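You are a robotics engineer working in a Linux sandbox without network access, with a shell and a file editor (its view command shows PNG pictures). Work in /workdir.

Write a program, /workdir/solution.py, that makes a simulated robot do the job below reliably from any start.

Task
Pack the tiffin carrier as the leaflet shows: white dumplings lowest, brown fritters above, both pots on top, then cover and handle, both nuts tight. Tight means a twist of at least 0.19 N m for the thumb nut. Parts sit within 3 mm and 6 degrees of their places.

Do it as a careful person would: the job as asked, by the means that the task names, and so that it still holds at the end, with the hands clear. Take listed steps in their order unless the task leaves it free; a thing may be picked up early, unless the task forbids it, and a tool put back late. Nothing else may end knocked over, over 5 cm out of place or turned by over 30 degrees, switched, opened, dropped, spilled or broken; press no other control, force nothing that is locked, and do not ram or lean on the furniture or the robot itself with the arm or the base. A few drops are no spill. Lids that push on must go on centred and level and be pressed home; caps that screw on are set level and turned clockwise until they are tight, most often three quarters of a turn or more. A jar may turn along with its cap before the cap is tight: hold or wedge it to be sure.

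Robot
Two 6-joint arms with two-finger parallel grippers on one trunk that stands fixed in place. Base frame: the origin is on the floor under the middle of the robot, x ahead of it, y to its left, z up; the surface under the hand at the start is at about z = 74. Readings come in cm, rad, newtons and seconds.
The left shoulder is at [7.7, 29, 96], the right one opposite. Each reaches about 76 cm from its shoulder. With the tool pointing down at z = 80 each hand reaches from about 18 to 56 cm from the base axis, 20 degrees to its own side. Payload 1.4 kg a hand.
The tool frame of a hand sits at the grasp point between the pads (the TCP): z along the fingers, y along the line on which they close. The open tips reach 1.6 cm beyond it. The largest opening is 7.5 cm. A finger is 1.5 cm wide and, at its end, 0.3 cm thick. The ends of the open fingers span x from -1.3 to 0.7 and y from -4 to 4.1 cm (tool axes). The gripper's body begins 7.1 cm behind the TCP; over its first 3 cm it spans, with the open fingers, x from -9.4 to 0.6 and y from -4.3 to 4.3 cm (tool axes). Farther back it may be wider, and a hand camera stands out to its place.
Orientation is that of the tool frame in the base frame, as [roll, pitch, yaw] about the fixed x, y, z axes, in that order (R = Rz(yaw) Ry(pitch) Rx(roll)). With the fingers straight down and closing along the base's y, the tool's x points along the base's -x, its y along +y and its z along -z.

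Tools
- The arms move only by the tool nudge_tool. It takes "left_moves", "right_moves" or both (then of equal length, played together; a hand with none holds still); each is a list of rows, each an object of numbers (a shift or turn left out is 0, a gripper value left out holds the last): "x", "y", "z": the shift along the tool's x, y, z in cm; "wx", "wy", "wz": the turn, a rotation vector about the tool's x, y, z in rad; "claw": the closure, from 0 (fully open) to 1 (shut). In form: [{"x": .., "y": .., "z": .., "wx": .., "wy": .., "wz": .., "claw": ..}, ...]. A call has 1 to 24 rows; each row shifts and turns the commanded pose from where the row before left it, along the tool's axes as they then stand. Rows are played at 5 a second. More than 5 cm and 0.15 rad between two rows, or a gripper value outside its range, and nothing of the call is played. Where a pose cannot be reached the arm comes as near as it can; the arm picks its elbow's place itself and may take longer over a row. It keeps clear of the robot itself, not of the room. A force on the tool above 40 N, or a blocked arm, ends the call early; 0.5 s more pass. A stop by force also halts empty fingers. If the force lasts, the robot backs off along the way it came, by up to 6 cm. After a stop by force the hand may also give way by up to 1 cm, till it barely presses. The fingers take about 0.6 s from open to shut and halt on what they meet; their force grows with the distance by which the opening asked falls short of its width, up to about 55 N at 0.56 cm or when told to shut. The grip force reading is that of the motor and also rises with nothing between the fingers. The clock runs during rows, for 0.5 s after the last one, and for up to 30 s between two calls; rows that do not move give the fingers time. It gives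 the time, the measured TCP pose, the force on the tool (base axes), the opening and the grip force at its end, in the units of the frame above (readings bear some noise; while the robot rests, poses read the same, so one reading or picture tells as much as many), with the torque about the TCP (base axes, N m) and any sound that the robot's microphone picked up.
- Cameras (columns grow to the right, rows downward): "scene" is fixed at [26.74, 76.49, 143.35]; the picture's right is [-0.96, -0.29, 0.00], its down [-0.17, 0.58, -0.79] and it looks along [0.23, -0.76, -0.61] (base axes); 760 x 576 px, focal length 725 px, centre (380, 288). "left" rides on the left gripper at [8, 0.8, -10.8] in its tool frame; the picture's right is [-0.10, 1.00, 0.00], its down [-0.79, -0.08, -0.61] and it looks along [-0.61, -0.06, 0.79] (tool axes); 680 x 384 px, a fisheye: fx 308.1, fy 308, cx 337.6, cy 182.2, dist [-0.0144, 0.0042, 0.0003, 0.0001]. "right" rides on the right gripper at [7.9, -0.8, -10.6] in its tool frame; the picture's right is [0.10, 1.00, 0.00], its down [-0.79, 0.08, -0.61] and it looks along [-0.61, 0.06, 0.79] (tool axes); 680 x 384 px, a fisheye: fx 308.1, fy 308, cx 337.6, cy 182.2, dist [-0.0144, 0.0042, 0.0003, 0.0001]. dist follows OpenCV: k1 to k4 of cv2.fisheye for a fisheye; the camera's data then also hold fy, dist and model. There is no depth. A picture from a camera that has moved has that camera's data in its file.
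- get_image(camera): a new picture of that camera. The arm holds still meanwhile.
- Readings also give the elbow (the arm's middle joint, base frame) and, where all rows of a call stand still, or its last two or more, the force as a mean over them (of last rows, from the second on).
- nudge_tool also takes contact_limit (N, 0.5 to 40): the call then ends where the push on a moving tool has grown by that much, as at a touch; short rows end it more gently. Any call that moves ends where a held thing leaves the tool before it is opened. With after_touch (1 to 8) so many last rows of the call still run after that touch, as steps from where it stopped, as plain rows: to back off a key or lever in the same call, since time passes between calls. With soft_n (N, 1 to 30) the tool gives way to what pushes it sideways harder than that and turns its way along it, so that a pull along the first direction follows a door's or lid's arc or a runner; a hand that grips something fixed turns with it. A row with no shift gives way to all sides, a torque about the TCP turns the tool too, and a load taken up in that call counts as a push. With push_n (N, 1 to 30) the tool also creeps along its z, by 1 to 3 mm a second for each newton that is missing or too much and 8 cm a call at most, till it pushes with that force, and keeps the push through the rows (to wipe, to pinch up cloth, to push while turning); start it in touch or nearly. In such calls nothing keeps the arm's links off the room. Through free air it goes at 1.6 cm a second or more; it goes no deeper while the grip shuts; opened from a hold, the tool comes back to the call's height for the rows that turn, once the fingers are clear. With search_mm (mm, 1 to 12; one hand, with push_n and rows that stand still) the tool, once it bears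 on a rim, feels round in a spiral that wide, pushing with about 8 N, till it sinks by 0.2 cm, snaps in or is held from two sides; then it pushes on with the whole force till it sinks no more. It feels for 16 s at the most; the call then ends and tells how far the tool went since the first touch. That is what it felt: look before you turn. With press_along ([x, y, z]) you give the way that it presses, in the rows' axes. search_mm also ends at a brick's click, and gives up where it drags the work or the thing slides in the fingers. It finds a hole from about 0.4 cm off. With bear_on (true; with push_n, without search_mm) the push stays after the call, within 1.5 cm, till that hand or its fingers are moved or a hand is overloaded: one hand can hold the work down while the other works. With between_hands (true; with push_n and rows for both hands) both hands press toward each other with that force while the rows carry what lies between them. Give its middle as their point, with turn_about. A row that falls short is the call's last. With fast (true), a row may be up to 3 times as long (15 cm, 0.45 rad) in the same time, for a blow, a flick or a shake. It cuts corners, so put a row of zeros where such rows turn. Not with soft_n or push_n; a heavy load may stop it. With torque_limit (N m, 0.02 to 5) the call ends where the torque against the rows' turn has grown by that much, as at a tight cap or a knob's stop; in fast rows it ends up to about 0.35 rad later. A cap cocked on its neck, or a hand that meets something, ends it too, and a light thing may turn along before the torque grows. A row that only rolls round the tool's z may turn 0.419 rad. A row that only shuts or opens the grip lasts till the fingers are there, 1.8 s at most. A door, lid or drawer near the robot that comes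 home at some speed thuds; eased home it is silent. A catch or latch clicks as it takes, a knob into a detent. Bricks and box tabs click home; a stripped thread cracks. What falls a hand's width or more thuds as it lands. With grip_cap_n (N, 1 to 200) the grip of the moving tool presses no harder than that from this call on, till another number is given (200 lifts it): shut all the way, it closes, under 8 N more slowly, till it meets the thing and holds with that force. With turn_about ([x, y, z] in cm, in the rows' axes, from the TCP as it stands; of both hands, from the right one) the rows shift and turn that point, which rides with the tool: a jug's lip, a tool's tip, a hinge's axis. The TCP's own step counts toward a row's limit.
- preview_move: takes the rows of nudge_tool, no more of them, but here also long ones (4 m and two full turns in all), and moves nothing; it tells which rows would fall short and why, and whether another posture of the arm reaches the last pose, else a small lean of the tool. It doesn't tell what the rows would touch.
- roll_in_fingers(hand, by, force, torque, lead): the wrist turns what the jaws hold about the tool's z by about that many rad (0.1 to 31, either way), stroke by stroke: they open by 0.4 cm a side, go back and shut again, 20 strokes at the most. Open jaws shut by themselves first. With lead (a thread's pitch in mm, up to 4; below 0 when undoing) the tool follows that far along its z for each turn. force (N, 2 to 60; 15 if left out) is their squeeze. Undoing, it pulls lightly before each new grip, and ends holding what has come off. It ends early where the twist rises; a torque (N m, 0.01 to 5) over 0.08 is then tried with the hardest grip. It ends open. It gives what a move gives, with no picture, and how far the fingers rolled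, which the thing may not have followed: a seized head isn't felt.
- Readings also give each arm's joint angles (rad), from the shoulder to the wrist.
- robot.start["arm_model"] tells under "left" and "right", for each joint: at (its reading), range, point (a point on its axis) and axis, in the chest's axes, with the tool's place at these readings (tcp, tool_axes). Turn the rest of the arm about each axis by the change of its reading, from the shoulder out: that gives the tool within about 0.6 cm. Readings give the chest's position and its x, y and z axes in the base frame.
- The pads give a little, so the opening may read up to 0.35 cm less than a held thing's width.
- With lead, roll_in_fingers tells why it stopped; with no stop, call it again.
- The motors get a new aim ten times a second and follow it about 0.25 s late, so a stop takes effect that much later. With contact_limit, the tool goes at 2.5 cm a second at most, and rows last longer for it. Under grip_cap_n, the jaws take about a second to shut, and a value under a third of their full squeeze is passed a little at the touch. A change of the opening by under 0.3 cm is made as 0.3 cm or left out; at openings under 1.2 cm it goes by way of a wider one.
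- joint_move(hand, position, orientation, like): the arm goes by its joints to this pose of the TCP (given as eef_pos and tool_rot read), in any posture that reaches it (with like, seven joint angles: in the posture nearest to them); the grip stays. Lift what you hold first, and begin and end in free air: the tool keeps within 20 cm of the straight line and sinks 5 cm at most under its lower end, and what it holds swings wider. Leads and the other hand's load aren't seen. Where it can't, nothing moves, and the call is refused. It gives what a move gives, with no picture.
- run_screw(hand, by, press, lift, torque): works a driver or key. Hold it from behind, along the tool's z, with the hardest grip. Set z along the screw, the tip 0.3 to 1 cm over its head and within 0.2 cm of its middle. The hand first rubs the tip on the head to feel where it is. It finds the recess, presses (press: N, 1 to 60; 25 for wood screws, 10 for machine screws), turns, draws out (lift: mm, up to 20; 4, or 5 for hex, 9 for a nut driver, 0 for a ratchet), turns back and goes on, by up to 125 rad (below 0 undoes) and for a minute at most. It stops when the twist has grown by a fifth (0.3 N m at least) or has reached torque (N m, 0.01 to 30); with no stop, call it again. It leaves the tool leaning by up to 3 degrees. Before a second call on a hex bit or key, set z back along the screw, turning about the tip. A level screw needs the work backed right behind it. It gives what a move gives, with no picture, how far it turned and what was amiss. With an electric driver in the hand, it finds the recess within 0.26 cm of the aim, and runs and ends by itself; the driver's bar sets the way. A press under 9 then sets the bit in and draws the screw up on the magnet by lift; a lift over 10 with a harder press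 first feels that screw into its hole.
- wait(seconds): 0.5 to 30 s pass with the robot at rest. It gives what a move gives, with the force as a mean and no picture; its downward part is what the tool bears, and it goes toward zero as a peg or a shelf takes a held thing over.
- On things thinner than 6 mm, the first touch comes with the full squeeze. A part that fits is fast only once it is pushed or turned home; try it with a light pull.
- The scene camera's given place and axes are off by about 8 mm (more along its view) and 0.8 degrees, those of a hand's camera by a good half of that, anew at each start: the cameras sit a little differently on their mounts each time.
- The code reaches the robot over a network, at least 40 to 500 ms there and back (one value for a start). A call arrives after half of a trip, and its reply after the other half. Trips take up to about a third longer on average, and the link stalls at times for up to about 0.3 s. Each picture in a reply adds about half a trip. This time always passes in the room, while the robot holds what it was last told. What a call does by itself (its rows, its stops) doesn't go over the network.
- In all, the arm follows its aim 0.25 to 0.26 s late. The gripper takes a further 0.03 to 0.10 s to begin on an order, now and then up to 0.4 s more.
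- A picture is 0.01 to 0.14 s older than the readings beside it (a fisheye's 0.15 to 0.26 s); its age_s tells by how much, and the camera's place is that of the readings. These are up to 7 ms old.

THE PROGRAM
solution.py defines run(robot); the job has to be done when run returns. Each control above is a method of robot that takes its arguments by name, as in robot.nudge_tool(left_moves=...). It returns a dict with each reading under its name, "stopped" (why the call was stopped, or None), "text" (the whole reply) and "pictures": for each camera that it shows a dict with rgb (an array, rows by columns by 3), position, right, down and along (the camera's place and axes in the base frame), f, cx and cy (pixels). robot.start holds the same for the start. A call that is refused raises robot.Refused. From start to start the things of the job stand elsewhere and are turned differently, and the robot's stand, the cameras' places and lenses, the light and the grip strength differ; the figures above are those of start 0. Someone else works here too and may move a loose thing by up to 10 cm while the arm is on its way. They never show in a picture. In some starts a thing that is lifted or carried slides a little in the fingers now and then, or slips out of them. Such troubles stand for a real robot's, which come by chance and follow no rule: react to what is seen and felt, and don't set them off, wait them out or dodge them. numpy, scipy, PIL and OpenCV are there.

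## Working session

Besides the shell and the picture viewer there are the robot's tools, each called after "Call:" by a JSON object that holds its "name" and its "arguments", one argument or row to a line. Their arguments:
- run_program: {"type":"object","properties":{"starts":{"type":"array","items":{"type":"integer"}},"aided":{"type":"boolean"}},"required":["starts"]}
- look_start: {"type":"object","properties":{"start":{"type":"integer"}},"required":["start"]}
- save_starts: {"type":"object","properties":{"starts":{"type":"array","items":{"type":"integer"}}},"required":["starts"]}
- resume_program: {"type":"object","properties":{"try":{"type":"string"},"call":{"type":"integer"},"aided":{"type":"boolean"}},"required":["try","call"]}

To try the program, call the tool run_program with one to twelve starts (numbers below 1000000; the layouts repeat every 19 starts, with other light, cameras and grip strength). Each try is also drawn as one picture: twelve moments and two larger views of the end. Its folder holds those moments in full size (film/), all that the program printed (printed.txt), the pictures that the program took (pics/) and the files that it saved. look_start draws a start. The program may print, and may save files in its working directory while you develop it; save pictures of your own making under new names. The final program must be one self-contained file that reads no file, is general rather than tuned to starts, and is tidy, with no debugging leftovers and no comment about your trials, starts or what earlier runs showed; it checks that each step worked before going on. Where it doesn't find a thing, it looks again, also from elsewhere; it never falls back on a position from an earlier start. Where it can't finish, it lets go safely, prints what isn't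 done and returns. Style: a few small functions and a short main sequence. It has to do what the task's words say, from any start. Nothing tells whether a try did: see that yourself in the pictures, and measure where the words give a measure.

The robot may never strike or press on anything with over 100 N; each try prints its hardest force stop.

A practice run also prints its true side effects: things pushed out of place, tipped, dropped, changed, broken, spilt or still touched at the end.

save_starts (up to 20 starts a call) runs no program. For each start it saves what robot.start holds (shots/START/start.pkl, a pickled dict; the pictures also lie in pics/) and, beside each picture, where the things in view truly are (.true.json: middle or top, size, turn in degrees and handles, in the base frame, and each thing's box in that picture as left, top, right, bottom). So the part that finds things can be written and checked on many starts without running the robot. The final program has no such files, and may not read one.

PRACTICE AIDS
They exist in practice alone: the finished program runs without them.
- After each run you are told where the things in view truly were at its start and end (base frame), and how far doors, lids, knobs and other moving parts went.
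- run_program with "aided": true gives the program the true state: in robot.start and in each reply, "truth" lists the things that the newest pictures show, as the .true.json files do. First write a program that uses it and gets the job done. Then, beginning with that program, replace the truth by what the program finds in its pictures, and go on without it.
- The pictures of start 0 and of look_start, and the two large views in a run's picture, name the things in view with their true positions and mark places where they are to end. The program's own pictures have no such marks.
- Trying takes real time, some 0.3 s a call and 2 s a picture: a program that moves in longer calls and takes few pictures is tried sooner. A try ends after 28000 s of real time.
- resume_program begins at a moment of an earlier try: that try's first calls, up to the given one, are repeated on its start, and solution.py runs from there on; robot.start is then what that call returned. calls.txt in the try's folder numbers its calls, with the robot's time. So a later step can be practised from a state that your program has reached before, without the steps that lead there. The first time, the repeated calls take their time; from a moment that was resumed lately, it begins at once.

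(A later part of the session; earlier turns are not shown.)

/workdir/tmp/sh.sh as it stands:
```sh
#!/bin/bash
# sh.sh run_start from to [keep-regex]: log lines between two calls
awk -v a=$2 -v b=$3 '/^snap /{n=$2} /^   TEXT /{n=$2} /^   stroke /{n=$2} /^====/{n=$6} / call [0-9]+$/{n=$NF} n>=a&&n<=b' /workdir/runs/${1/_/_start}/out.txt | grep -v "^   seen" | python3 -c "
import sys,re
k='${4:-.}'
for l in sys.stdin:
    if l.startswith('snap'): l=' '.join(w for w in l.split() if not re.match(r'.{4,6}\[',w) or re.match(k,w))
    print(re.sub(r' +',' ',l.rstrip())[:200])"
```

```bash
cd /workdir; cat src/g_act.py
```

```text
# ---------------------------------------------------------------- getting about

def travel(scene, arm, T):
    """Takes the hand, and what it holds, to T by a way that keeps clear."""
    load, other = scene.held(arm), scene.other(arm)
    if not scene.held(other) and (other.T[1, 3] - T[1, 3]) * np.sign(other.chain.base[1]) < 18 \
            and norm(other.T[:3, 3] - parking(other)[:3, 3]) > 5:
        park(scene, other)
    limbs = [other.chain.limbs(other.q) + 3.5 * way for way in np.r_[np.eye(3), -np.eye(3)]]
    obstacles = np.concatenate([scene.obstacles(load), apply(other.T, HAND)] + limbs)
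    tree = cKDTree(obstacles)
    corners = np.array([[0, 0, 0], [0, 0, -18], [9, 0, -10], [0, 10, 3], [0, -10, 3], [-10, 0, 3]])

    def room(hand):
        near = obstacles[tree.query_ball_point(apply(hand, [0, 0, -8]), 20)]
        cloud = apply(hand @ load.local, load.kind.cloud[::2]) if load else hand[None, :3, 3]
        return min(hand_room(arm, hand, near, arm.width), clearance(scene, hand, arm.width),
                   tree.query(cloud, distance_upper_bound=6)[0].min(), cloud[:, 2].min() - TABLE)

    def apart(A, B):
        return norm(apply(A, corners) - apply(B, corners)).max()

    def spare(angles, worst):
        """The least room beyond what is needed; near the ends less is needed."""
        least = 9
        for a, b in zip([arm.q] + angles, angles):
            for q in np.linspace(a, b, 3 + int(apart(arm.chain.hand(a), arm.chain.hand(b)) / 1.2))[1:]:
                hand = arm.chain.hand(q + arm.chain.sag(q))
                least = min(least, room(hand) - min([4] + [r - 0.4 + 0.25 * apart(hand, end) for end, r in ends]))
                if least < worst:
                    return least
        return least

    def lifted(hand, rise, back):
        return moved(hand, rise * UP - back * toward(arm.heading(hand[:3, 3])))

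    ends, goal, way = [(end, room(end)) for end in (arm.T, T)], arm.motors(T), (-99, [])
    for rise, back in ((0, 0), (4, 0), (4, 5), (8, 0), (8, 6), (13, 4), (13, 12), (4, 14), (18, 8), (18, 16), (24, 14)):
        first, last = lifted(arm.T, rise, back), lifted(T, rise, back)
        for stops in ([first], [last], [first, last], [first, lifted(T, rise / 3, back / 3)],
                      [lifted(arm.T, rise / 3, back / 3), last]) if rise else ([],):
            angles = [arm.chain.motors(stop) for stop in stops] + [goal] if way[0] < 0 else [None]
            if all(q is not None for q in angles):
                way = max(way, (spare(angles, way[0]), stops), key=lambda w: w[0])
    if way[0] < 0: print('   travel spare',round(way[0],1),len(way[1]),arm.side,arm.T[:3,3],T[:3,3])  #D
    for stop in way[1] + [T]:
        arm.go(stop, 3 if load or way[0] < 0 else 4.5)
    arm.anchor()


def parking(arm):
    return arm.at([24, 1.45 * arm.chain.base[1], 100], 15)


def park(scene, arm):
    travel(scene, arm, parking(arm))


def lower(arm, T, within=0.1):
    """Comes down onto T from straight above."""
    arm.line(moved(T, 1.2 * UP))
    arm.settle(moved(T, 1.2 * UP), 0.15, 2, 0.4)
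    arm.line(moved(T, 0.45 * UP), lag=arm.lag)
    arm.settle(moved(T, 0.35 * UP), within, 4, 0.2)
    arm.line(T, lag=arm.lag)
    arm.settle(T, 1.5 * within, 3, 0.1)


def round_about(p, degrees):
    return pose(p, yawed(degrees)) @ pose(-p)


def wiggle(arm, T, about, radius, lag):
    """Circles round T in a widening and closing spiral, and turns a little about a point."""
    arm.line(*[moved(round_about(about, 5 * radius * np.sin(4 * np.pi * s)) @ T, radius * np.sin(np.pi * s) * toward(1000 * s))
               for s in np.linspace(0, 1, 23)[1:]], lag=lag)


# ---------------------------------------------------------------- looking

# Where a hand stands to look about: x, y toward its own side, z, lean, turn toward its own side, roll.
OVERVIEW = [(27, 8, 100, 0, 0, 0), (27, 32, 100, 0, 0, 0), (42, 32, 100, 12, 0, 0), (50, 44, 101, 22, 0, 0),
            (54, 26, 101, 28, 0, 0), (42, 8, 100, 15, 0, 0)]
LEAFLET_VIEWS = [(50, 10, 98, 30, -10, 0), (52, 0, 98, 45, 0, 0), (55, 5, 98, 60, 25, 0), (50, 5, 98, 40, -30, 0),
                 (50, 10, 99, 30, 0, 90), (55, 0, 99, 55, 0, 60), (55, 0, 99, 55, 0, -60), (50, 10, 99, 30, 0, -90)]


def tour(scene, stations):
    """Pictures from both hands at some stations."""
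    views, aside = [], scene.aside
    for arm, side in ((scene.right, -1), (scene.left, 1)):
        park(scene, scene.other(arm))
        arm.open(7.5)
        for k, (x, y, z, lean, turn, roll) in enumerate(stations):
            T = arm.at([x, side * y - 5 + aside, z], lean, side * turn + 2 * aside, roll)
            if arm.chain.motors(moved(T, -2 * toward(arm.heading(T[:3, 3])))) is not None:
                arm.go(T) if k else travel(scene, arm, T)
                views.append(arm.look())
    return views


def survey(scene):
    """Calibrates both hands' cameras on the leaflet, and finds everything."""
    for arm in scene.arms:
        arm.chain.errors, arm.chain.level = np.zeros(15), np.eye(4)
    scene.things, views = [], tour(scene, OVERVIEW + LEAFLET_VIEWS)
    marks = Landmarks()
    marks.learn(views)
    marks.adjust(views, [50, 30, 20, 10, 5, 3, 2, 1, 1, 0.7, 0.7, 0.7])
    for arm in scene.arms:
        arm.chain.white = marks.paper(arm.chain)
    merit, carrier = max(sightings(views, CARRIER, 5, TABLE), key=lambda found: found[0], default=(0, None))
    if merit < 0.85:
        raise Trouble("the carrier was not found")
    level = pose([*carrier.T[:2, 3], TABLE], yawed(wrap(bearing(carrier.T[:3, 0]) + 90, 180) - 90))
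    T = carrier.T @ pose(R=yawed(180 * (level[:3, 0] @ carrier.T[:3, 0] < 0)))
    for arm in scene.arms:
        arm.chain.level = level @ inv(T)
    for view in views:
        view.update()
    carrier.put(level)
    points = apply(scene.left.chain.level, marks.points)
    scene.leaflet = points[cKDTree(points).query(points, 5)[0][:, -1] < 2][::3]
    scene.carrier, scene.things, scene.floor = carrier, [carrier], floor_map(views)
    take_stock(scene, views)


def gaze(scene, part, unlike=None):
    """A close picture of a thing from the handiest place, or from one unlike another view's."""
    point, obstacles, options = part.middle, scene.obstacles(part), []
    far = obstacles[norm(obstacles - point) > 6] - point
    for arm in scene.arms:
        for heading in arm.heading(point) + np.arange(-60, 61, 15):
            for rise, lean, away in ((65, 3, 19), (55, 13, 19), (45, 23, 19), (35, 33, 19), (45, 32, 22), (35, 42, 25)):
                sight, R = aim(heading, 90 - rise)[:, 2], aim(heading, lean)
                hand = pose(point - (away + part.kind.radius) * sight - R @ arm.chain.camera[:3, 3], R)
                cost = strain(arm, hand) + abs(lean - 13) / 40 + away / 10 + norm(arm.T[:3, 3] - hand[:3, 3]) / 100
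                cost += 3 * ((far @ sight < 0) & (norm(np.cross(far, sight)) < 2.5)).any()
                cost += 2 * (unlike is not None and sight @ unit(point - unlike.T[:3, 3]) > 0.85)
                options.append((cost if hand_room(arm, hand, obstacles, 7.5) > 2.5 else np.inf, arm, hand))
    cost, arm, hand = min(options, key=lambda option: option[0])
    if np.isinf(cost):
        raise Trouble(f"the {part.kind.name} cannot be looked at")
    travel(scene, arm, hand)
    arm.open(7.5)
    return arm.look()


def examine(scene, part, least=0.5):
    """Finds from close by how a loose thing lies."""
    first = gaze(scene, part)
    guess = pose(part.middle - part.kind.height / 2 * UP, yawed(bearing(part.T[:3, 0])))
    T, share = size_up(part.kind, guess, [first, gaze(scene, part, first)])
    print('   examine',part.kind.name,T[:3,3],round(tilt(T)),round(bearing(T[:3,2])),round(share,2))  #D
    if share < least:
        raise Trouble(f"the {part.kind.name} is not where it was")
    part.put(T)


TIER_SPREAD = leeway((0.3, 0.3, 0.2), (0.7, 0.7, 0.5))


def refit(thing, views, spread, least=0.45):
    T, share = search(thing.kind.outline, thing.T, views, spread)
    print('   refit',thing.kind.name,T[:3,3],'by',twist(inv(thing.T)@T)*[1,1,1,57,57,57],round(share,2))  #D
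    if share < least:
        raise Trouble(f"the {thing.kind.name} is not where it was expected")
    thing.put(T, thing.holder)


def bare_rods(scene, eye, others):
    """Those stretches of the rods' edges that neither the stack nor some other parts hide."""
    o = rods_outline(eye)
    for part in scene.stack()[1:] + others:
        kind = part.kind
        lug = 1.3, kind.under - 0.1, kind.under + 0.5
        for x, cylinder in (0, (kind.radius + 0.15, 0, kind.height)), (ROD, lug), (-ROD, lug):
            frame = inv(part.T @ pose([x, 0, 0])) @ scene.carrier.T
            o = o[in_sight(apply(frame, o[:, :3]), apply(frame, eye), *cylinder)]
    return o


def sight_rods(scene, view, spreads, *others):
    """Measures where the rods are, with ever wider spreads in cm and degrees; tells whether they were seen."""
    carrier = scene.carrier
    for k, (shift, turn) in enumerate(spreads):
        T, share = search(lambda eye: bare_rods(scene, eye, list(others)), carrier.T, [view],
                          leeway((shift, shift, 0.01), (0.05, 0.05, turn)), 0.8, 8 + int(30 * shift))
        print('   rods by',twist(inv(carrier.T)@T)*[1,1,1,57,57,57],round(share,2),len(trace(lambda eye: bare_rods(scene, eye, list(others)),T,view,2)[0]),round(bearing(T[:3,0]),1))  #D
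        if share > 0.55:
            carrier.put(T)
            return True
    return False


def sight_stack(scene, view, shift, turn):
    """Measures where the carrier stands by its rods and its topmost part; tells whether they were seen."""
    carrier, top = scene.carrier, scene.stack()[-1]
    T, share = search(lambda eye: np.r_[bare_rods(scene, eye, []), placed(inv(carrier.T) @ top.T, top.kind.outline, eye)],
                      carrier.T, [view], leeway((shift, shift, 0.15), (0.05, 0.05, turn)), 0.7, 8 + int(30 * shift))
    print('   stack by',twist(inv(carrier.T)@T)*[1,1,1,57,57,57],round(share,2),round(bearing(T[:3,0]),1))  #D
    if share > 0.45:
        carrier.put(pose([*T[:2, 3], np.clip(T[2, 3], TABLE - 0.3, TABLE + 0.3)], yawed(bearing(T[:3, 0]))))
    return share > 0.45


def face_carrier(scene, height):
    """A picture from in front of the carrier, looking down on a height over its foot."""
    arm, heading = scene.right, wrap(bearing(scene.carrier.T[:3, 1]), 180)
    travel(scene, arm, pose(scene.carrier.T[:3, 3] + max(height + 8, 19.5) * UP - 5.5 * toward(heading), aim(heading, 30)))
    return arm.look()


# ---------------------------------------------------------------- taking and leaving

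def gripped(arm, kind):
    return max(kind.width - 0.7, 0.08) < arm.width < kind.width + 0.45 and arm.squeeze > 0.8


def slips(part, size):
    """The ways in which a held part may have slid and turned between the pads."""
    hand = inv(part.local)
    x, y, z = hand[:3, :3].T
    axle = (BAR, toward(0)) if part.kind is HANDLE else (0 * UP, UP)
    return np.c_[leeway(0.08, 0.4 if part.kind is HANDLE else 1.2), np.r_[size * x, 0, 0, 0], np.r_[size * z, 0, 0, 0],
                 hinge(apply(hand, [0, 0, 0.8]), y, 12 * size), hinge(*axle, 12 * size * part.kind.lugged)]


def check_hold(arm, part):
    """Finds how a part sits in the hand, and returns the picture. A ball only has to be there."""
    kind, view = part.kind, arm.look()
    if not gripped(arm, kind):
        raise Trouble(f"the {kind.name} is not in the hand")
    if kind.soft:
        return view
    if kind is HANDLE:      # the pads set its bar square
        part.local = pose(R=yawed(-wrap(bearing(part.local[:3, 0]), 180))) @ part.local

    def near(guess, size, tries):
        found = search(kind.outline, guess, [view], slips(part, size), 0.8, tries)
        return by_lugs(kind.outline, found[0], [view], 16) if kind.radius == 7 else found

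    T, share = near(part.T, 0.4 if kind.lugged else 0.2, 24)
    for pivot in (0, 10, -10, 20, -20, 30, -30, 40, -40, 0):
        if share < (0.65 if pivot else 0.8):
            other = near(arm.T @ pose(R=rot([0, np.radians(pivot), 0])) @ part.local if pivot else T, 0.4, 8 if pivot else 24)
            T, share = other if other[1] > share + 0.05 + abs(pivot) / 300 else (T, share)
    print('   hold',kind.name,arm.width,T[:3,3],round(tilt(T),1),'by',twist(inv(part.T)@T)*[1,1,1,57,57,57],round(share,2))  #D
    if share < 0.4:
        raise Trouble(f"the {kind.name} sits oddly in the hand")
    part.put(T, arm)
    return view


def above_ground(scene, hand, opening):
    return moved(hand, max(0.2 - clearance(scene, hand, opening), 0) * UP)


def confirm(scene, part, view):
    """Fits a thing that is about to be taken to a picture; tells whether it was near where it was expected."""
    before = part.middle
    if isinstance(part.holder, Thing):
        refit(part.holder, [view], TIER_SPREAD, 0.35)
    elif part.holder:
        refit(part, [view], leeway(0.5, (4, 4, 3)), 0.4)
    else:
        try:
            refit(part, [view], leeway((0.3, 0.3, 0.15), 0.1 if part.kind.soft else 1.5), 0.5)
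        except Trouble:
            examine(scene, part)
            return False
        if part.kind.soft and norm(part.middle - before) < 0.8:     # one picture tells little of a ball's distance
            ray = unit(part.middle - view.T[:3, 3])
            part.put(moved(part.T, ray * (ray @ (before - part.middle))))
    return bool(part.holder) or norm(part.middle - before) < 1.2


def pick(scene, arm, part, grip):
    """Takes a thing from where it lies or from the other hand; tells whether it lay as expected."""
    kind, giver, opening = part.kind, part.holder, gape(part)
    travel(scene, arm, hover(part.T @ grip))
    arm.open(opening)
    if not confirm(scene, part, arm.look()):
        return False
    lower(arm, above_ground(scene, part.T @ grip, opening))
    arm.cradle(kind.width - 0.15) if kind.soft else arm.shut(kind.force)
    if not gripped(arm, kind):
        raise Trouble(f"the fingers missed the {kind.name}")
    T = part.T
    part.put(moved(T, -arm.T[:3, 1] * (arm.T[:3, 1] @ (T @ grip - arm.T)[:3, 3])), arm)
    arm.bear(kind.mass, part.local[:3, 3])
    if isinstance(giver, Arm):
        giver.bear(0)
        giver.open(2.4)
        giver.line(moved(giver.T @ pose([0, 0, -3]), 3.5 * UP))
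    else:
        arm.line(moved(arm.T, max(4, depth_on_rods(scene, part) + 1.5) * UP))
    check_hold(arm, part)
    return True


def depth_on_rods(scene, part):
    """How far a part's lugs are below the rods' tips, if it is between the rods."""
    x, y, z = apply(inv(scene.carrier.T), part.T[:3, 3])
    return TIPS - z - part.kind.under if part.kind.lugged and np.hypot(x, y) < 3 else 0


def let_go(part, holder=None):
    arm = part.holder
    part.put(part.T, holder)
    arm.bear(0)
    arm.open(max(part.kind.width + 0.8, 1.4))
    arm.line(moved(arm.T, 4.5 * UP))


def holding(scene, part, T, rises=(0, 4)):
    """The cheapest way to hold a part at T in its present grip: the cost, and the turn about its axis."""
    turns = TURNS[::36 if part.kind.lugged else 1]
    cost = hand_costs(scene, part.holder, part, T, turns @ inv(part.local), part.kind.width + 0.7, rises)
    return cost.min(), turns[cost.argmin()]


def set_down(scene, part, places):
    """Leaves a held part at the best of some places."""
    arm = part.holder
    cost, turn, T = min(((*holding(scene, part, T), T) for T in places), key=lambda o: o[0], default=(np.inf, 0, 0))
    if np.isinf(cost):
        raise Trouble(f"there is no place to leave the {part.kind.name}")
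    travel(scene, arm, moved(T @ turn @ inv(part.local), 3.5 * UP))
    check_hold(arm, part)
    lower(arm, above_ground(scene, moved(T @ turn @ inv(part.local), 0.05 * UP), part.kind.width + 0.8), 0.25)
    let_go(part)


def put_away(scene, part):
    """Leaves a held part upright if its grip allows that, else just as it hangs in the hand."""
    try:
        set_down(scene, part, sum(resting(scene, part), []))
    except Trouble:
        arm, foot = part.holder, np.r_[part.middle[:2], part.cloud[:, 2].min()]
        hands = np.array([pose(spot) @ turn @ moved(arm.T, -foot) for spot in free_spots(scene, part) for turn in TURNS[::3]])
        hands = np.array([above_ground(scene, hand, arm.width + 0.8) for hand in hands]).reshape(-1, 4, 4)
        cost = strain(arm, hands) + 9 * (hand_room(arm, hands, scene.obstacles(part)) < 0.5)
        if np.isinf(cost.min(initial=np.inf)):
            raise
        travel(scene, arm, moved(hands[cost.argmin()], 3.5 * UP))
        lower(arm, hands[cost.argmin()], 0.25)
        let_go(part)


def resting(scene, part):
    """Poses in which a part may be left: upright, and a nut also on its side or upside down."""
    spots, others = [pose(spot) for spot in free_spots(scene, part)], cKDTree(scene.obstacles(part))
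    upright = [spot @ turn for spot in spots for turn in TURNS[:36 if part.kind.lugged else 1:6]]
    yield [T for T in upright if others.query(apply(T, part.kind.cloud))[0].min() > 1]
    if part.kind is NUT:
        on_side = pose(1.31 * UP, rot([0, np.pi / 2, 0])) @ pose(-1.12 * UP)
        yield [spot @ turn @ on_side for spot in spots[:3] for turn in TURNS[::6]]
        yield [spot @ pose(1.7 * UP, rot([0, np.pi, 0])) for spot in spots[:5]]


def shift(scene, part, gets, puts, limit):
    """Leaves a thing where it can be taken better, if that costs less than a limit. A nut may need several such moves."""
    kind = part.kind
    for places in resting(scene, part):
        options = []
        for T in places:
            there = {arm: reach_costs(scene, arm, T @ kind.grips, gape(part)) for arm in scene.arms}
            later = min((there[arm] + puts[arm]).min() for arm in scene.arms)
            options += [(alike(kind, there[arm]) + later, arm, T) for arm in scene.arms]
        for cost, arm, T in sorted(options, key=lambda option: (gets[option[1]] + option[0]).min())[:12]:
            cost = cost + gets[arm]
            if cost.min() < limit:
                cost += alike(kind, hand_costs(scene, arm, part, T, kind.grips, gape(part)))
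            if cost.min() < limit:
                print('   shift',arm.side,round(cost.min(),1),best(cost),T[:3,3],round(tilt(T)),round(bearing(T[:3,2])))  #D
                if pick(scene, arm, part, kind.grips[best(cost)]):
                    set_down(scene, part, [T])
                return True
        puts = {arm: reduce(np.minimum, [o[0] for o in options if o[1] is arm], np.inf) for arm in scene.arms}
    return False


def nearest_loose(scene, kind):
    """The handiest loose thing of a kind. If none is known, doubtful sightings get a closer look."""
    for doubt in [t for t in scene.doubts if t.kind is kind][:3]:
        if not scene.on(None, kind) and scene.is_new(doubt):
            scene.doubts.remove(doubt)
            with suppress(Trouble):
                examine(scene, doubt, 0.58)
                scene.things += [doubt] * scene.is_new(doubt)
    if not scene.on(None, kind):
        raise Trouble(f"a {kind.name} was not found")
    return min(scene.on(None, kind), key=lambda t: norm(t.middle - scene.right.chain.base) - 99 * depth_on_rods(scene, t))


def bring(scene, part, place_costs):
    """Gets a thing into a hand, in a grip that suits its place."""
    kind = part.kind
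    puts = {arm: alike(kind, place_costs(arm, part)) for arm in scene.arms}
    for _ in range(7):
        if kind is NUT:
            examine(scene, part)
        gets = {arm: hand_costs(scene, arm, part, part.T, kind.grips, gape(part)) for arm in scene.arms}
        arm = min(scene.arms, key=lambda arm: (gets[arm] + puts[arm]).min())
        cost = gets[arm] + puts[arm]
        meet = meeting(scene, kind, gets[scene.left], puts[scene.right]) if kind in WELLS else [np.inf]
        print('  bring',kind.name,part.T[:3,3],arm.side,round(cost.min(),1),np.array(best(cost)),*[np.round([gets[a].min(),puts[a].min()],1) for a in scene.arms],'meet',round(meet[0],1))  #D
        if meet[0] < cost.min():
            if pick(scene, scene.left, part, meet[1]):
                travel(scene, scene.left, meet[3] @ inv(part.local))
                check_hold(scene.left, part)
                pick(scene, scene.right, part, meet[2])
                park(scene, scene.left)
                return part
        elif cost.min() > 4 and shift(scene, part, gets, puts, cost.min() - 1.5):
            continue
        elif np.isinf(cost.min()):
            raise Trouble(f"the {kind.name} is out of reach")
        elif pick(scene, arm, part, kind.grips[best(cost)]):
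            return part
    raise Trouble(f"the {kind.name} could not be taken")
```

```bash
cd /workdir; cat src/h_pack.py src/m_main.py src/z_exp.py
```

```text
# ---------------------------------------------------------------- tiers, cover and handle

ENDS = np.array([(ROD, 0, 0), (-ROD, 0, 0)])


def thread(scene, part, seat):
    """Slides a held part's lugs down the rods, till it sits at a height over the carrier's foot."""
    arm, carrier = part.holder, scene.carrier
    top = TIPS - part.kind.under

    def hand(height):
        options = [carrier.T @ pose(height * UP) @ turn @ inv(part.local) for turn in TURNS[::36]]
        return min(options, key=lambda T: norm(rotvec(T[:3, :3].T @ posture[:3, :3])))

    def height():
        print('   holes',(apply(inv(carrier.T) @ part.T, [[ROD, 0, 0], [-ROD, 0, 0]]) - [0,0,top]).round(2).tolist(),'lag',np.degrees(arm.lag).round(1))  #D
        return apply(inv(carrier.T) @ part.T, ENDS)[:, 2].max()

    def coax(below, lag=0):
        for radius in (0.2, 0.4):
            if height() <= below:
                return True
            wiggle(arm, hand(max(height() - 0.4, seat)), carrier.T[:3, 3], radius, lag + arm.push(1))
        return height() <= below

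    for attempt in range(4):
        cost, turn = holding(scene, part, carrier.T @ pose(seat * UP), (0, top + 1 - seat))
        if np.isinf(cost):
            raise Trouble(f"the {part.kind.name} has turned in the fingers")
        posture = carrier.T @ turn @ inv(part.local)
        if attempt % 2 == 0:
            travel(scene, arm, lookout(scene, part, hand(TIPS + 1.5)))
            if not sight_rods(scene, check_hold(arm, part), [(0.2, 0.4), (0.5, 0.8)], part):
                raise Trouble("the carrier is not where it was expected")
            travel(scene, arm, hand(TIPS + 1.5))
        arm.line(hand(top + 1.3))
        arm.settle(hand(top + 0.9), 0.15, 3, 0.3)
        sight_rods(scene, check_hold(arm, part), [(0.25, 0.5) if attempt % 2 else (0.1, 0.25)], part)
        arm.line(hand(top + 0.5), lag=arm.lag)
        arm.settle(hand(top + 0.3), 0.06, 6, 0.1)
        lag = arm.lag
        height()  #D
        arm.line(hand(top - 0.4), lag=lag + arm.push(0.3), pace=0.2)
        if coax(top - 0.65, lag):
            break
        arm.line(hand(top + 2), hand(TIPS + 1.5))
    else:
        raise Trouble(f"the {part.kind.name} does not go onto the rods")
    for goal in np.linspace(top - 1, seat, int((top - seat) / 3) + 2)[1:]:
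        arm.line(hand(goal), lag=arm.push(1), pace=0.8)
        coax(goal + 0.6)
    let_go(part)


def lookout(scene, part, hand):
    """A pose beside a hand's place from which its camera sees both rods past the part that it holds."""
    arm, carrier, options = part.holder, scene.carrier, []
    ahead, middle = arm.heading(carrier.T[:3, 3]), apply(hand @ part.local, 2 * UP)
    for away, way, yaw, pitch in product((6, 10, 14, 18), range(90, 271, 30), (0, -25, 25), (0, 20)):
        R = yawed(yaw) @ rot(np.radians(pitch) * unit(np.cross(UP, (hand @ arm.chain.camera)[:3, 2])))
        T = pose(middle + away * toward(ahead + way) + pitch / 6 * UP, R) @ moved(hand, -middle)
        camera = inv(carrier.T) @ T @ arm.chain.camera
        o = bare_rods(scene, camera[:3, 3], [Thing(part.kind, T @ part.local)])[:, :3]
        o = o[in_picture(apply(inv(camera), o))]
        shown = min((o[:, 0] > 0).sum(), (o[:, 0] < 0).sum(), 18) + 0.05 * len(o)
        options.append((shown - 6 * strain(arm, T) - away / 3 - abs(yaw) / 12 - pitch / 6, T))
        options[-1]+=((away,way,yaw,pitch,(o[:, 0] > 0).sum(), (o[:, 0] < 0).sum()),)  #D
    print('   lookout',*max(options, key=lambda option: option[0])[2])  #D
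    return max(options, key=lambda option: option[0])[1]


def in_picture(p):
    """Whether points, given in a hand camera's axes, lie well inside its picture and clear of the fingers."""
    angles = np.arccos(unit(p)[..., 2:]) * unit(p[..., :2])
    fingers = abs(angles[..., 0]) < np.minimum(0.2 + 1.2 * angles[..., 1], 0.55)
    return (norm(angles) < 0.98) & (abs(angles[..., 1]) < 0.56) & ~fingers


def seated(scene, kind, seat):
    """Looks for a part of a kind between the rods. If it sits on them at a height, it is noted as packed."""
    view, carrier = face_carrier(scene, seat + kind.under), scene.carrier
    if not sight_rods(scene, view, [(0.3, 0.5), (1.5, 4)], Thing(kind, carrier.T @ pose(seat * UP))):
        raise Trouble("the carrier is not where it was expected")
    place = carrier.T @ pose(seat * UP)
    fits = [search(kind.outline, moved(place, rise * UP), [view], leeway((0.2, 0.2, 0.3), (2, 2, 1)), tries=4)
            for rise in np.arange(0, TIPS - kind.under + 0.7 - seat, 0.8)]
    T, share = max(fits, key=lambda f: f[1] * (f[0][2, 3] > place[2, 3] - 0.35))
    if kind.radius == 7:
        T, share = by_lugs(kind.outline, T, [view], 30)
    print('   seated?',kind.name,twist(inv(place)@T)*[1,1,1,57,57,57],round(share,2))  #D
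    if share > 0.55 and T[2, 3] > place[2, 3] - 0.35:
        part = Thing(kind, T)
        if not scene.missing(kind):
            scene.things.remove(min(scene.on(None, kind)[::-1], key=lambda t: norm(t.middle - part.middle) > 8))
        scene.things.append(part)
        if norm(apply(T, ENDS) - apply(place, ENDS)).max() > 0.6 or tilt(T) > 3 or T[2, 3] > place[2, 3] + 0.3:
            return False
        part.put(place, carrier)
    sight_stack(scene, view, 0.3, 1.5)
    return abs(scene.stack()[-1].T[2, 3] - carrier.T[2, 3] - seat) < 0.1


def stack(scene, kind, seat):
    """Puts a tier, the cover or the handle onto the rods."""
    def place_costs(arm, part):
        """Only grips count in which the camera sees a lug and the rod under it, or the handle's near foot."""
        way, place = TIPS - kind.under + 1 - seat, scene.carrier.T @ pose(seat * UP)
        cost = hand_costs(scene, arm, part, place, kind.grips, kind.width + 1.2, (0, way / 2, way))
        for spare in (0.7, 1.4, 2.1, 3.5):      # some reach is kept in reserve
            cost += 0.7 * np.isinf(strain(arm, moved(place, (way + spare) * UP) @ kind.grips))
        spots = [(6.8, 0, 0.4)] if kind is HANDLE else [(ROD, 0, kind.under + z) for z in (0.5, -2.5)]
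        cameras = np.linalg.inv(kind.grips @ arm.chain.camera)
        seen = np.array([[(cameras @ turn @ [*spot, 1])[..., :3] for spot in spots] for turn in TURNS[::36]])
        shown = in_picture(seen) & ((unit(seen)[..., 1] < -0.3) | (kind is not HANDLE))
        return np.where(shown.all(1).any(0) & (kind.grips[..., 2, 2] < -0.7), cost, np.inf)

    if not seated(scene, kind, seat):
        thread(scene, bring(scene, nearest_loose(scene, kind), place_costs), seat)
        if not seated(scene, kind, seat):
            raise Trouble(f"the {kind.name} does not sit right")


# ---------------------------------------------------------------- dumplings, fritters and pots

DROPS = (0.05, 0.4, 0.8, 1.2)   # how high over its well a thing may be let go, where the fingers lack room


def nest(scene, part, well):
    """Sets a held ball or pot into a well of the topmost tier."""
    arm, kind, tier = part.holder, part.kind, scene.stack()[-1]
    cost, turn, drop = min(((*holding(scene, part, tier.T @ pose(well + drop * UP), (0, 3, 6)), drop) for drop in DROPS),
                           key=lambda option: option[0] + 3 * option[2])
    print('   nest',round(cost,1),drop)  #D
    if np.isinf(cost):
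        raise Trouble(f"the {kind.name} cannot be set into its well in this grip")

    def hand(height):
        return pose(apply(tier.T, well + height * UP), scene.carrier.T[:3, :3]) @ turn @ inv(part.local)

    travel(scene, arm, hand(6))
    refit(tier, [check_hold(arm, part)], TIER_SPREAD, 0.35)
    lower(arm, hand(drop), 0.07)
    print('   lowered',apply(inv(tier.T),part.T[:3,3])-well,np.degrees(arm.lag).round(1))  #D
    if kind is POT and part.T[2, 3] - apply(tier.T, well)[2] > drop + 0.25:
        wiggle(arm, hand(drop), part.middle, 0.25, arm.push(0.5))
    let_go(part, tier)


def look_in(scene, tier, kind):
    """Finds how the things lie in a tier: all of a kind that are not known to lie elsewhere."""
    tier.put(scene.carrier.T @ pose(tier.local[2, 3] * UP), scene.carrier)
    outside = [t for t in scene.on(None, kind) if norm((t.middle - tier.middle)[:2]) > tier.kind.radius]
    wells, views, found = list(WELLS[tier.kind]), [], []
    floor = [np.array([x, y, wells[0][2]]) for x, y in product(np.arange(-5, 5.1, 1), repeat=2) if np.hypot(x, y) < 5.5]
    for places in wells, wells + floor:
        if len(found) < kind.count - len(outside):
            views.append(gaze(scene, tier, *views))
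            seen = Thing(tier.kind, tier.T)
            refit(seen, views[-1:], TIER_SPREAD)
            views[-1].T = tier.T @ inv(seen.T) @ views[-1].T
            found = contents(tier, kind, views, places)[:kind.count - len(outside)]
    for thing in found:
        thing.put(thing.T, tier)
    scene.things = [t for t in scene.things if t.kind is not kind] + outside + found


def misfit(part, well):
    """How far a thing in a tier is from sitting in a well, as a share of what is allowed."""
    return max(norm((part.local[:3, 3] - well)[:2]) / 0.3, tilt(part.local) / 6)


def well_costs(scene, arm, part, well):
    """The cost of each grip for setting a part into a well; better it is steep enough for the camera to see the tier."""
    kind, tier = part.kind, scene.stack()[-1]
    costs = [3 * drop + hand_costs(scene, arm, part, tier.T @ pose(well + drop * UP), kind.grips, kind.width + 0.7, (0, 3, 6))
             for drop in DROPS]
    return np.min(costs, 0) + 4 * (kind.grips[..., 2, 2] > -0.6)


def hardest_first(scene, tier, kind):
    """A tier's wells, sorted by how hard they are to get at when the others are full."""
    full, things = [Thing(kind, tier.T @ pose(well)) for well in WELLS[tier.kind]], scene.things
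    scene.things = [t for t in things if t.kind is not kind] + full
    costs = [min(well_costs(scene, arm, part, well).min() for arm in scene.arms) for part, well in zip(full, WELLS[tier.kind])]
    print('   wells',np.array(costs))  #D
    scene.things = things
    return WELLS[tier.kind][np.argsort(costs)[::-1]]


def fill(scene, kind):
    """Fills the wells of the topmost tier, and sets right what is off their middles if the fingers get at it."""
    def allowed(part, k):
        handy = any(np.isfinite(hand_costs(scene, arm, part, part.T, kind.grips, gape(part))).any() for arm in scene.arms)
        return 0.75 + 0.12 * corrections[k] ** 2 if handy else 2.2

    tier, corrections = scene.stack()[-1], Counter()
    wells = hardest_first(scene, tier, kind)
    for _ in range(5 * len(wells)):
        look_in(scene, tier, kind)
        inside = scene.on(tier, kind)
        done = {k: part for part, k in product(inside, range(len(wells)))
                if misfit(part, wells[k]) < 2.2 and misfit(part, wells[k]) < allowed(part, k)}
        print('  fill',[round(min(misfit(t,w) for w in wells),2) for t in inside],len(done))  #D
        todo = [k for k in range(len(wells)) if k not in done]
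        if not todo:
            return
        strays = [(part, k) for part in inside if part not in done.values() for k in todo]
        if strays:
            part, k = min(strays, key=lambda stray: norm(stray[0].local[:3, 3] - wells[stray[1]]))
            corrections[k] += 1
        else:
            part, k = nearest_loose(scene, kind), todo[0]
        nest(scene, bring(scene, part, lambda arm, part: well_costs(scene, arm, part, wells[k])), wells[k])
    raise Trouble(f"a {kind.name} does not stay in its well")


# ---------------------------------------------------------------- the job

STEPS = [("finding the parts", survey),
         ("the lowest tier", stack, FOUR, 0.8), ("the dumplings", fill, DUMPLING),
         ("the middle tier", stack, FOUR, 5.35), ("the fritters", fill, FRITTER),
         ("the top tier", stack, TWO, 9.9), ("the pots", fill, POT),
         ("the cover", stack, COVER, 14.5), ("the handle", stack, HANDLE, 15.25),
         ("the first nut", place_nut, ROD), ("the second nut", place_nut, -ROD), ("tightening the nuts", fasten)]


def free_hands(scene):
    """Sets down what the hands hold, and lifts them clear."""
    for arm in sorted(scene.arms, key=lambda arm: bool(scene.held(arm))):
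        arm.rest()
        part = scene.held(arm)
        if part and gripped(arm, part.kind) and depth_on_rods(scene, part) < 0.8:
            with suppress(Trouble):
                arm.line(moved(arm.T, np.clip(96 - arm.T[2, 3], 0, 2) * UP))
            put_away(scene, part)
            continue
        if part:
            part.put(part.T)
        arm.bear(0)
        arm.open(min(arm.width + 1.2, 7.5))
        with suppress(Trouble):
            arm.line(moved(arm.T, np.clip(99 - arm.T[2, 3], 0, 4.5) * UP))


def recover(scene, attempt):
    """Frees the hands and looks for everything anew, each time from somewhat different places."""
    free_hands(scene)
    scene.aside = (0, 0, 4, -4)[attempt % 4] if scene.carrier else (0, 5, -5)[attempt % 3]
    if scene.carrier:
        views = tour(scene, OVERVIEW)
        find_carrier(scene, views)
        take_stock(scene, views)


def persist(scene, name, action, *details):
    """Tries a step until it has worked; tells whether it has."""
    for attempt in range(8):
        try:
            if attempt:
                recover(scene, attempt)
            action(scene, *details)
            return True
        except Exception as trouble:
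            if not isinstance(trouble, Trouble): traceback.print_exc(file=sys.stdout)  #D
            print(f"Trouble with {name}: {trouble}.")
    return False


def withdraw(scene):
    free_hands(scene)
    for arm in scene.arms:
        park(scene, arm)


def run(robot):
    scene, steps = Scene(robot), list(STEPS)
    while steps and persist(scene, *steps[0]):
        checkpoint(scene, len(STEPS) - len(steps) + 1)  #D
        steps.pop(0)
    persist(scene, "taking the hands away", withdraw)
    print("Not done: " + ", ".join(step[0] for step in steps) + "." if steps else "The carrier is packed.")


import pickle, sys, os, time, traceback
np.set_printoptions(precision=2,suppress=True,linewidth=200)
RESUME=None; PROBE=None; LAST=99
class Spy:
    def __init__(s,robot,n=0): s.r=robot; s.start=robot.start; s.Refused=robot.Refused; s.n=n; s.cmd={}; s.prev=robot.start; s.tr=open('trace.txt','w'); s.last=[]; s.t=0
    def __getattr__(s,k):
        def f(**kw):
            try: r=getattr(s.r,k)(**kw)
            except s.Refused as e: s.n+=1; print('   REFUSED',s.n,k,str(e)[:200]); raise
            s.n+=1; s.last=r.get('truth') or []; s.t=r.get('t',s.t)
            if k=='nudge_tool':
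                for side in ('left','right'):
                    if side+'_moves' in kw:
                        C=s.cmd.get(side); C=read_pose(s.prev if 'left_eef_pos' in s.prev else r,side) if C is None else C
                        for w in kw[side+'_moves']: C=C@step(np.array([w.get(a,0.) for a in('x','y','z','wx','wy','wz')]))
                        if r.get('stopped'): C=read_pose(r,side)
                        s.cmd[side]=C; P=read_pose(r,side)
                        print(s.n,r['t'],'/'.join(sys._getframe(i).f_code.co_name for i in (2,3,4)),side[0],len(kw[side+'_moves']),P[:3,3],'lag',P[:3,3]-C[:3,3],np.degrees(rotvec(P[:3,:3]@C[:3,:3].T)).round(1),'F',r[side+'_wrist_force'],'M',r[side+'_ft_torque'],'w',r[side+'_gripper_width'],r[side+'_finger_force'],file=s.tr,flush=True)
            if k=='joint_move':
                side=kw['hand']; C=pose(kw['position'],Rotation.from_euler('xyz',kw['orientation']).as_matrix()); s.cmd[side]=C; P=read_pose(r,side)
                print(s.n,r['t'],'anchor',side[0],P[:3,3],'lag',P[:3,3]-C[:3,3],np.degrees(rotvec(P[:3,:3]@C[:3,:3].T)).round(1),file=s.tr,flush=True)
            if 'left_eef_pos' in r: s.prev=r
            for l in r.get('text','').split('\n'):
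                if l and not l.startswith(('t:','left_','right_','chest','right joints','left joints')) and k!='get_image': print('   TEXT',s.n,l[:260])
            return r
        return f
_look=Arm.look
def look(A):
    v=_look(A); tag=sys._getframe(1).f_code.co_name; R=A.robot
    with open('views.pkl','ab') as f: pickle.dump(dict(n=R.n,side=A.side,bent=v.bent,opening=v.opening,chain=dict(A.chain.__dict__),tag=tag,truth=R.last,things=[(t.kind.name,t.T) for t in SC[0].things]),f)
    if tag!='tour': print('snap',R.n,R.t,tag,A.side[0],A.T[:3,3].round(1),A.width,*[f"{t['name'][:4]}{t['name'][-2:]}{t['centre']}y{t['yaw']:.0f}t{t['tilt']}".replace(' ','') for t in R.last if norm(np.array(t['centre'])-A.T[:3,3])<11 and not (tag in('study_rods','turn_nut') and t['name'][:4] in('rice','unni','chut'))])
    return v
Arm.look=look; SC=[]
KINDS={k.name:k for k in (CARRIER,FOUR,TWO,COVER,HANDLE,DUMPLING,FRITTER,POT,NUT)}
def dump(scene):
    T=scene.things; code=lambda h: None if h is None else h.side if isinstance(h,Arm) else T.index(h)
    return dict(things=[(t.kind.name,t.local,code(t.holder)) for t in T],extra=[{k:v for k,v in t.__dict__.items() if k in('gap','start')} for t in T],floor=scene.floor,leaflet=scene.leaflet,
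                arms=[dict(side=A.side,aimed=A.aimed,swing=A.swing,q=A.q,width=A.width,chain=dict(A.chain.__dict__)) for A in scene.arms])
def load(D,robot):
    sc=_Scene.__new__(_Scene); arms=[]
    for d in D['arms']:
        A=Arm.__new__(Arm); A.__dict__.update(d); A.chain=Chain.__new__(Chain); A.chain.__dict__.update(d['chain']); A.robot=robot; A.balks=[]; A.alarms=0; arms.append(A)
    sc.arms=sc.left,sc.right=tuple(arms); sc.doubts=[]; sc.floor,sc.leaflet,sc.aside=D["floor"],D["leaflet"],0
    sc.things=[Thing(KINDS[n],T) for n,T,h in D['things']]
    for t,(n,T,h) in zip(sc.things,D['things']): t.holder=None if h is None else getattr(sc,h) if isinstance(h,str) else sc.things[h]
    for t,e in zip(sc.things,D.get('extra',[{'gap':.6,'start':None}]*99)): t.__dict__.update(e)
    sc.carrier=[t for t in sc.things if t.kind is CARRIER][0]; return sc
def checkpoint(scene,k):
    R=scene.left.robot; R.wait(seconds=.5); k+=DONE[0]
    pickle.dump(dump(scene)|dict(n=R.n,k=k),open(f'ck{k}.pkl','wb')); print(f'==== step {k} done, call {R.n} t {R.t} cpu {time.process_time():.0f} wall {time.time()-T0:.0f}')
    if k==1: print('things',[(t.kind.name[:5],t.T[:3,3].round(1).tolist(),round(tilt(t.T))) for t in scene.things])
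_Scene=Scene; _run=run; DONE=[0]; _persist=persist
def persist(scene,name,action,*d):
    def act(*a):
        try: action(*a)
        except Trouble as e: print('   from','/'.join(f.name for f in traceback.extract_tb(e.__traceback__)[1:]),'call',scene.left.robot.n); raise
    return _persist(scene,name,act,*d)
def run(robot):
    global Scene,T0
    so=sys.stdout; sys.stdout=open('out.txt','w',buffering=1); T0=time.time()
    try:
        if RESUME:
            D=pickle.load(open('/workdir/runs/'+RESUME,'rb')); spy=Spy(robot,D['n']); sc=load(D,spy); DONE[0]=D['k']
            for A in sc.arms: A.take(robot.start); spy.cmd[A.side]=A.chain.fk(A.aimed)
        else: spy=Spy(robot); sc=_Scene(spy)
        STEPS[:]=STEPS[DONE[0]:LAST]+([('probe',PROBE)] if PROBE else [])
        SC.append(sc); Scene=lambda r:sc; _run(spy)
    except Exception: traceback.print_exc(file=sys.stdout)
    sys.stdout.close(); sys.stdout=so
    L=open('out.txt').read().split('\n'); print(sum(l.startswith('Trouble') for l in L),'troubles;',L[-2][:150])
```

```bash
cd /workdir; grep -h -E "^(BALL|RES)" runs/053_start51/out.txt runs/054_start51/out.txt | cut -c1-900; grep -n -i "soft\|alarms" src/*.py | cut -c1-170
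```

```text
BALL dumpling [ 38.55 -13.56  74.68] direct3.2
RES 3.13/1.4(1.1)S 3.11/1.8(1.1)S 3.08/2.8(1.1)S 3.2/1.9(1.1)S 3.11/2.2(1.0)S 3.13/1.2(1.0)S 3.06/2.4(1.1)S 3.19/1.4(1.1)S 3.04/2.2(1.1) 3.13/1.8(1.0)S 3.13/1.6(1.1)S 3.04/2.7(1.0)S 3.19/1.8(1.0)S 3.2/1.2(1.1)S 3.11/2.0(1.0)S 3.08/2.0(1.1)S 3.19/1.7(1.1)S 3.1/1.9(1.1)S 3.11/2.1(1.1)S 3.13/1.6(1.0)S
BALL dumpling [38.16 -8.03 74.72] via3.6
RES 3.11/1.5(0.9)S 3.11/1.9(0.9)S 3.13/2.2(0.9)S 3.06/2.1(0.9)S 3.19/1.4(0.8) 3.11/2.1(1.3) 3.11/2.1(0.8) 3.08/2.3(0.9)S 3.2/1.6(0.9)S 3.04/2.1(0.8) 3.19/2.1(1.3) 3.2/1.4(1.0)S 3.11/1.3(0.9)S 3.11/1.7(0.9)S 3.06/2.0(1.0)S 3.19/1.4(1.0)S 3.1/1.1(0.8) 2.79/8.9(1.0)S>3.26/0.6 3.26/0.1(1.3) 3.26/0.0(1.3)
BALL dumpling [39.32  2.47 74.69] via4.0
RES 3.08/2.0(1.0)S 3.06/2.1(1.4)S 3.19/1.7(1.0)S 3.13/1.7(0.9)S 3.06/2.3(0.9)S 3.19/1.7(1.0)S 3.04/1.8(0.8) 3.19/1.1(1.0)S 3.2/1.6(1.2)S 3.08/2.4(0.9)S 3.2/1.5(1.1)S 3.01/7.7(0.9)S>3.17/0.3 3.17/0.1(1.0) 3.17/0.0(1.1) 3.17/0.1(1.0) 3.17/0.1(0.8) 3.17/0.4(0.9) 3.17/0.1(0.9) 3.17/0.0(1.1) 3.17/0.1(1.0)
BALL fritter [32.09 -0.76 74.59] direct3.1
RES 2.93/3.4(1.1)S 3.1/2.8(1.1)S 2.93/3.1(0.9)S 2.95/3.3(1.0)S 3.1/2.4(1.1)S 2.95/3.6(0.9)S 3.1/2.4(1.1)S 2.95/3.5(0.9)S 3.1/2.4(1.1)S 2.99/3.0(1.0)S 2.97/3.3(0.9)S 2.93/3.8(0.9)S 2.99/3.1(1.6)S 2.95/3.3(1.0)S 3.1/2.9(1.1)S 3.01/3.0(1.0)S 2.93/3.8(1.5)S 2.95/3.6(1.0)S 2.93/4.1(1.0) 2.99/2.8(1.0)S
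BALL fritter [ 31.04 -13.89  74.57] cap10
RES 3.17/1.8(2.0) 3.17/1.5(1.9) 3.2/1.5(2.4)S 3.19/2.4(2.0)S 3.17/1.3(2.0) 3.15/1.7(2.0) 3.17/1.1(2.0)S 3.15/1.5(1.9)S 3.19/1.3(1.6)s 3.13/1.5(2.0) 3.17/1.8(2.1)S 3.19/1.2(2.1)S 3.11/1.7(2.0) 3.15/0.9(2.0)S 3.17/0.6(2.0)S 3.1/1.4(1.9) 3.11/0.7(2.3) 3.28/0.2(1.8) 3.15/0.4(1.8) 3.13/0.0(1.8)
BALL fritter [29.12 -7.6  74.64] cap30
RES 3.19/1.1(1.5)Ss 3.02/2.2(1.5)S 3.1/2.9(1.5)S 3.08/1.8(1.5)S 3.06/2.8(2.1)S 3.26/0.1(1.3) 3.19/0.0(1.2) 3.22/0.1(1.2) 3.22/0.1(1.2) 3.22/0.1(1.4) 3.24/0.1(1.1) 3.24/0.0(1.2) 3.24/0.2(1.2) 3.24/0.0(1.4) 3.24/0.1(1.4) 3.17/0.0(1.4) 3.17/0.1(1.3) 3.2/0.2(1.4) 3.22/0.0(1.4) 3.22/0.0(1.4)
src/d_arm.py:22:        self.alarms = 0     # how many more reports of a lost thing may be false
src/d_arm.py:62:        """Plays rows, and tells whether all were played: the robot may take a soft thing's yielding for its loss."""
src/d_arm.py:67:            if "left the tool" in reply["stopped"] and self.alarms and (self.squeeze > 0.8 or "claw" in rows[0]):
src/d_arm.py:68:                self.alarms -= 1
src/d_arm.py:143:        self.alarms = 0
src/d_arm.py:147:        """Closes on a soft thing to a set opening, so that its own spring holds it."""
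src/d_arm.py:148:        self.alarms = 4
src/e_plan.py:51:        self.soft = outline is ball_outline
src/f_find.py:93:    spread = leeway(0.7, (3, 3, 5) if kind.lugged else 0.1 if kind.soft else (12, 12, 0.1))
src/f_find.py:155:        return o[in_sight(o[:, :3] + place, eye + place, 7, 0, 4.7, True) & (o[:, 2] > 1.2 * kind.soft)]
src/f_find.py:160:        spread = leeway((0.3, 0.3, 0.01), 0.1) if kind.soft else leeway((0.4, 0.4, 0.1), (5, 5, 0.1))
src/g_act.py:236:    if kind.soft:
src/g_act.py:270:            refit(part, [view], leeway((0.3, 0.3, 0.15), 0.1 if part.kind.soft else 1.5), 0.5)
src/g_act.py:274:        if part.kind.soft and norm(part.middle - before) < 0.8:     # one picture tells little of a ball's distance
src/g_act.py:288:    arm.cradle(kind.width - 0.15) if kind.soft else arm.shut(kind.force)
src/z_exp.py:44:        A=Arm.__new__(Arm); A.__dict__.update(d); A.chain=Chain.__new__(Chain); A.chain.__dict__.update(d['chain']); A.robot=robot; A.balks=[]; A.alarms=0grep: runs/053_start51/out.txt: No such file or directory
```

```bash
cd /workdir; bash tmp/sh.sh 052_38 640 800 'chut' | cut -c1-260 | head -90
```

```text
snap 642 987.1 check_hold r [51.6 -5.1 97.5] 0.34
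 hold two-well tier 0.34 [51.39 1.79 93.15] 5.3 by [-0.13 -0.39 -0.16 -4.06 1.5 1.02] 0.95
 rods by [ 0.21 -0.18 0. -0. -0. -0.09] 0.99 72 -82.7
snap 650 999.1 check_hold r [ 61.8 -17. 93.3] 0.34
 hold two-well tier 0.34 [ 64.2 -10.59 88.87] 0.2 by [-0.01 0.01 0. -0.02 0.02 -0.14] 0.9
 rods by [-0.12 0.08 0. -0.01 -0.01 0.01] 0.92 73 -82.7
 holes [[-8.35, 0.0, 0.29], [8.45, -0.03, 0.28]] lag [ 0. 0.2 0.3 0.1 0.1 -0.4]
 holes [[-8.34, 0.02, -0.29], [8.46, 0.01, -0.28]] lag [ 0.1 0.2 0.9 -0.1 0.1 -0.5]
 holes [[-8.34, 0.02, -0.29], [8.46, 0.01, -0.28]] lag [ 0.1 0.2 0.9 -0.1 0.1 -0.5]
 holes [[-8.32, -0.09, -1.85], [8.47, -0.15, -1.71]] lag [-0.1 -0. -0.3 1.7 -0.3 -0.8]
 holes [[-8.45, -0.12, -2.82], [8.35, -0.13, -2.77]] lag [ 0.1 0. 0.4 0.7 -0.1 -0.3]
 holes [[-8.45, -0.04, -3.84], [8.35, -0.03, -3.79]] lag [-0.1 0.3 0.4 0.8 -0.1 -0.3]
snap 666 1024.6 face_carrier r [ 58.5 -11.5 95.5] 1.46
 rods by [-0.17 0.23 0. -0. 0.01 -0. ] 0.89 92 -82.7
 seated? two-well tier [ 0.03 -0.02 0.16 0.21 -0.16 0.23] 0.85
 stack by [ 0.03 -0.02 0.15 0.02 0. 0.41] 0.83 -82.3
==== step 6 done, call 667 t 1026.8 cpu 76 wall 1301
 wells [1.46 2. ]
 fill [] 0
 bring pot [57.11 5.98 74.75] right 2.5 [ 0 13] [0.5 8.7] [0.5 2. ] meet inf
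snap 674 1038.7 pick r [55.1 3.9 83.8] 6.6 chutot[58.3,5.4,76.5]y-28t24
 refit pot [57.19 6.05 74.78] by [ 0.08 0.07 0. -0.08 -0.61 -0. ] 0.84
snap 682 1049.0 check_hold r [56.6 4.4 81.5] 4.79 chutot[58.1,5.3,79.6]y-28t22
 hold pot 4.79 [57.12 5.85 77.9 ] 22.2 by [ 0.14 -0.06 0.03 -1.09 -1.34 -0. ] 0.72
 nest 2.0 0.05
 TEXT 683 stopped in row 4 (right hand): the held thing left the tool; the commanded pose is now the measured one
 from fill/nest/travel/go/play/send call 683
Trouble with the pots: stopped in row 4 (right hand): the held thing left the tool; the commanded pose is now the measured one.
 wells [1.39 1.87]
 fill [] 0
 bring pot [56.96 2.55 76.1 ] left inf [0 0] [inf 8.4] [inf 1.9] meet inf
 from fill/bring call 743
Trouble with the pots: the pot is out of reach.
 wells [1.38 1.89]
```

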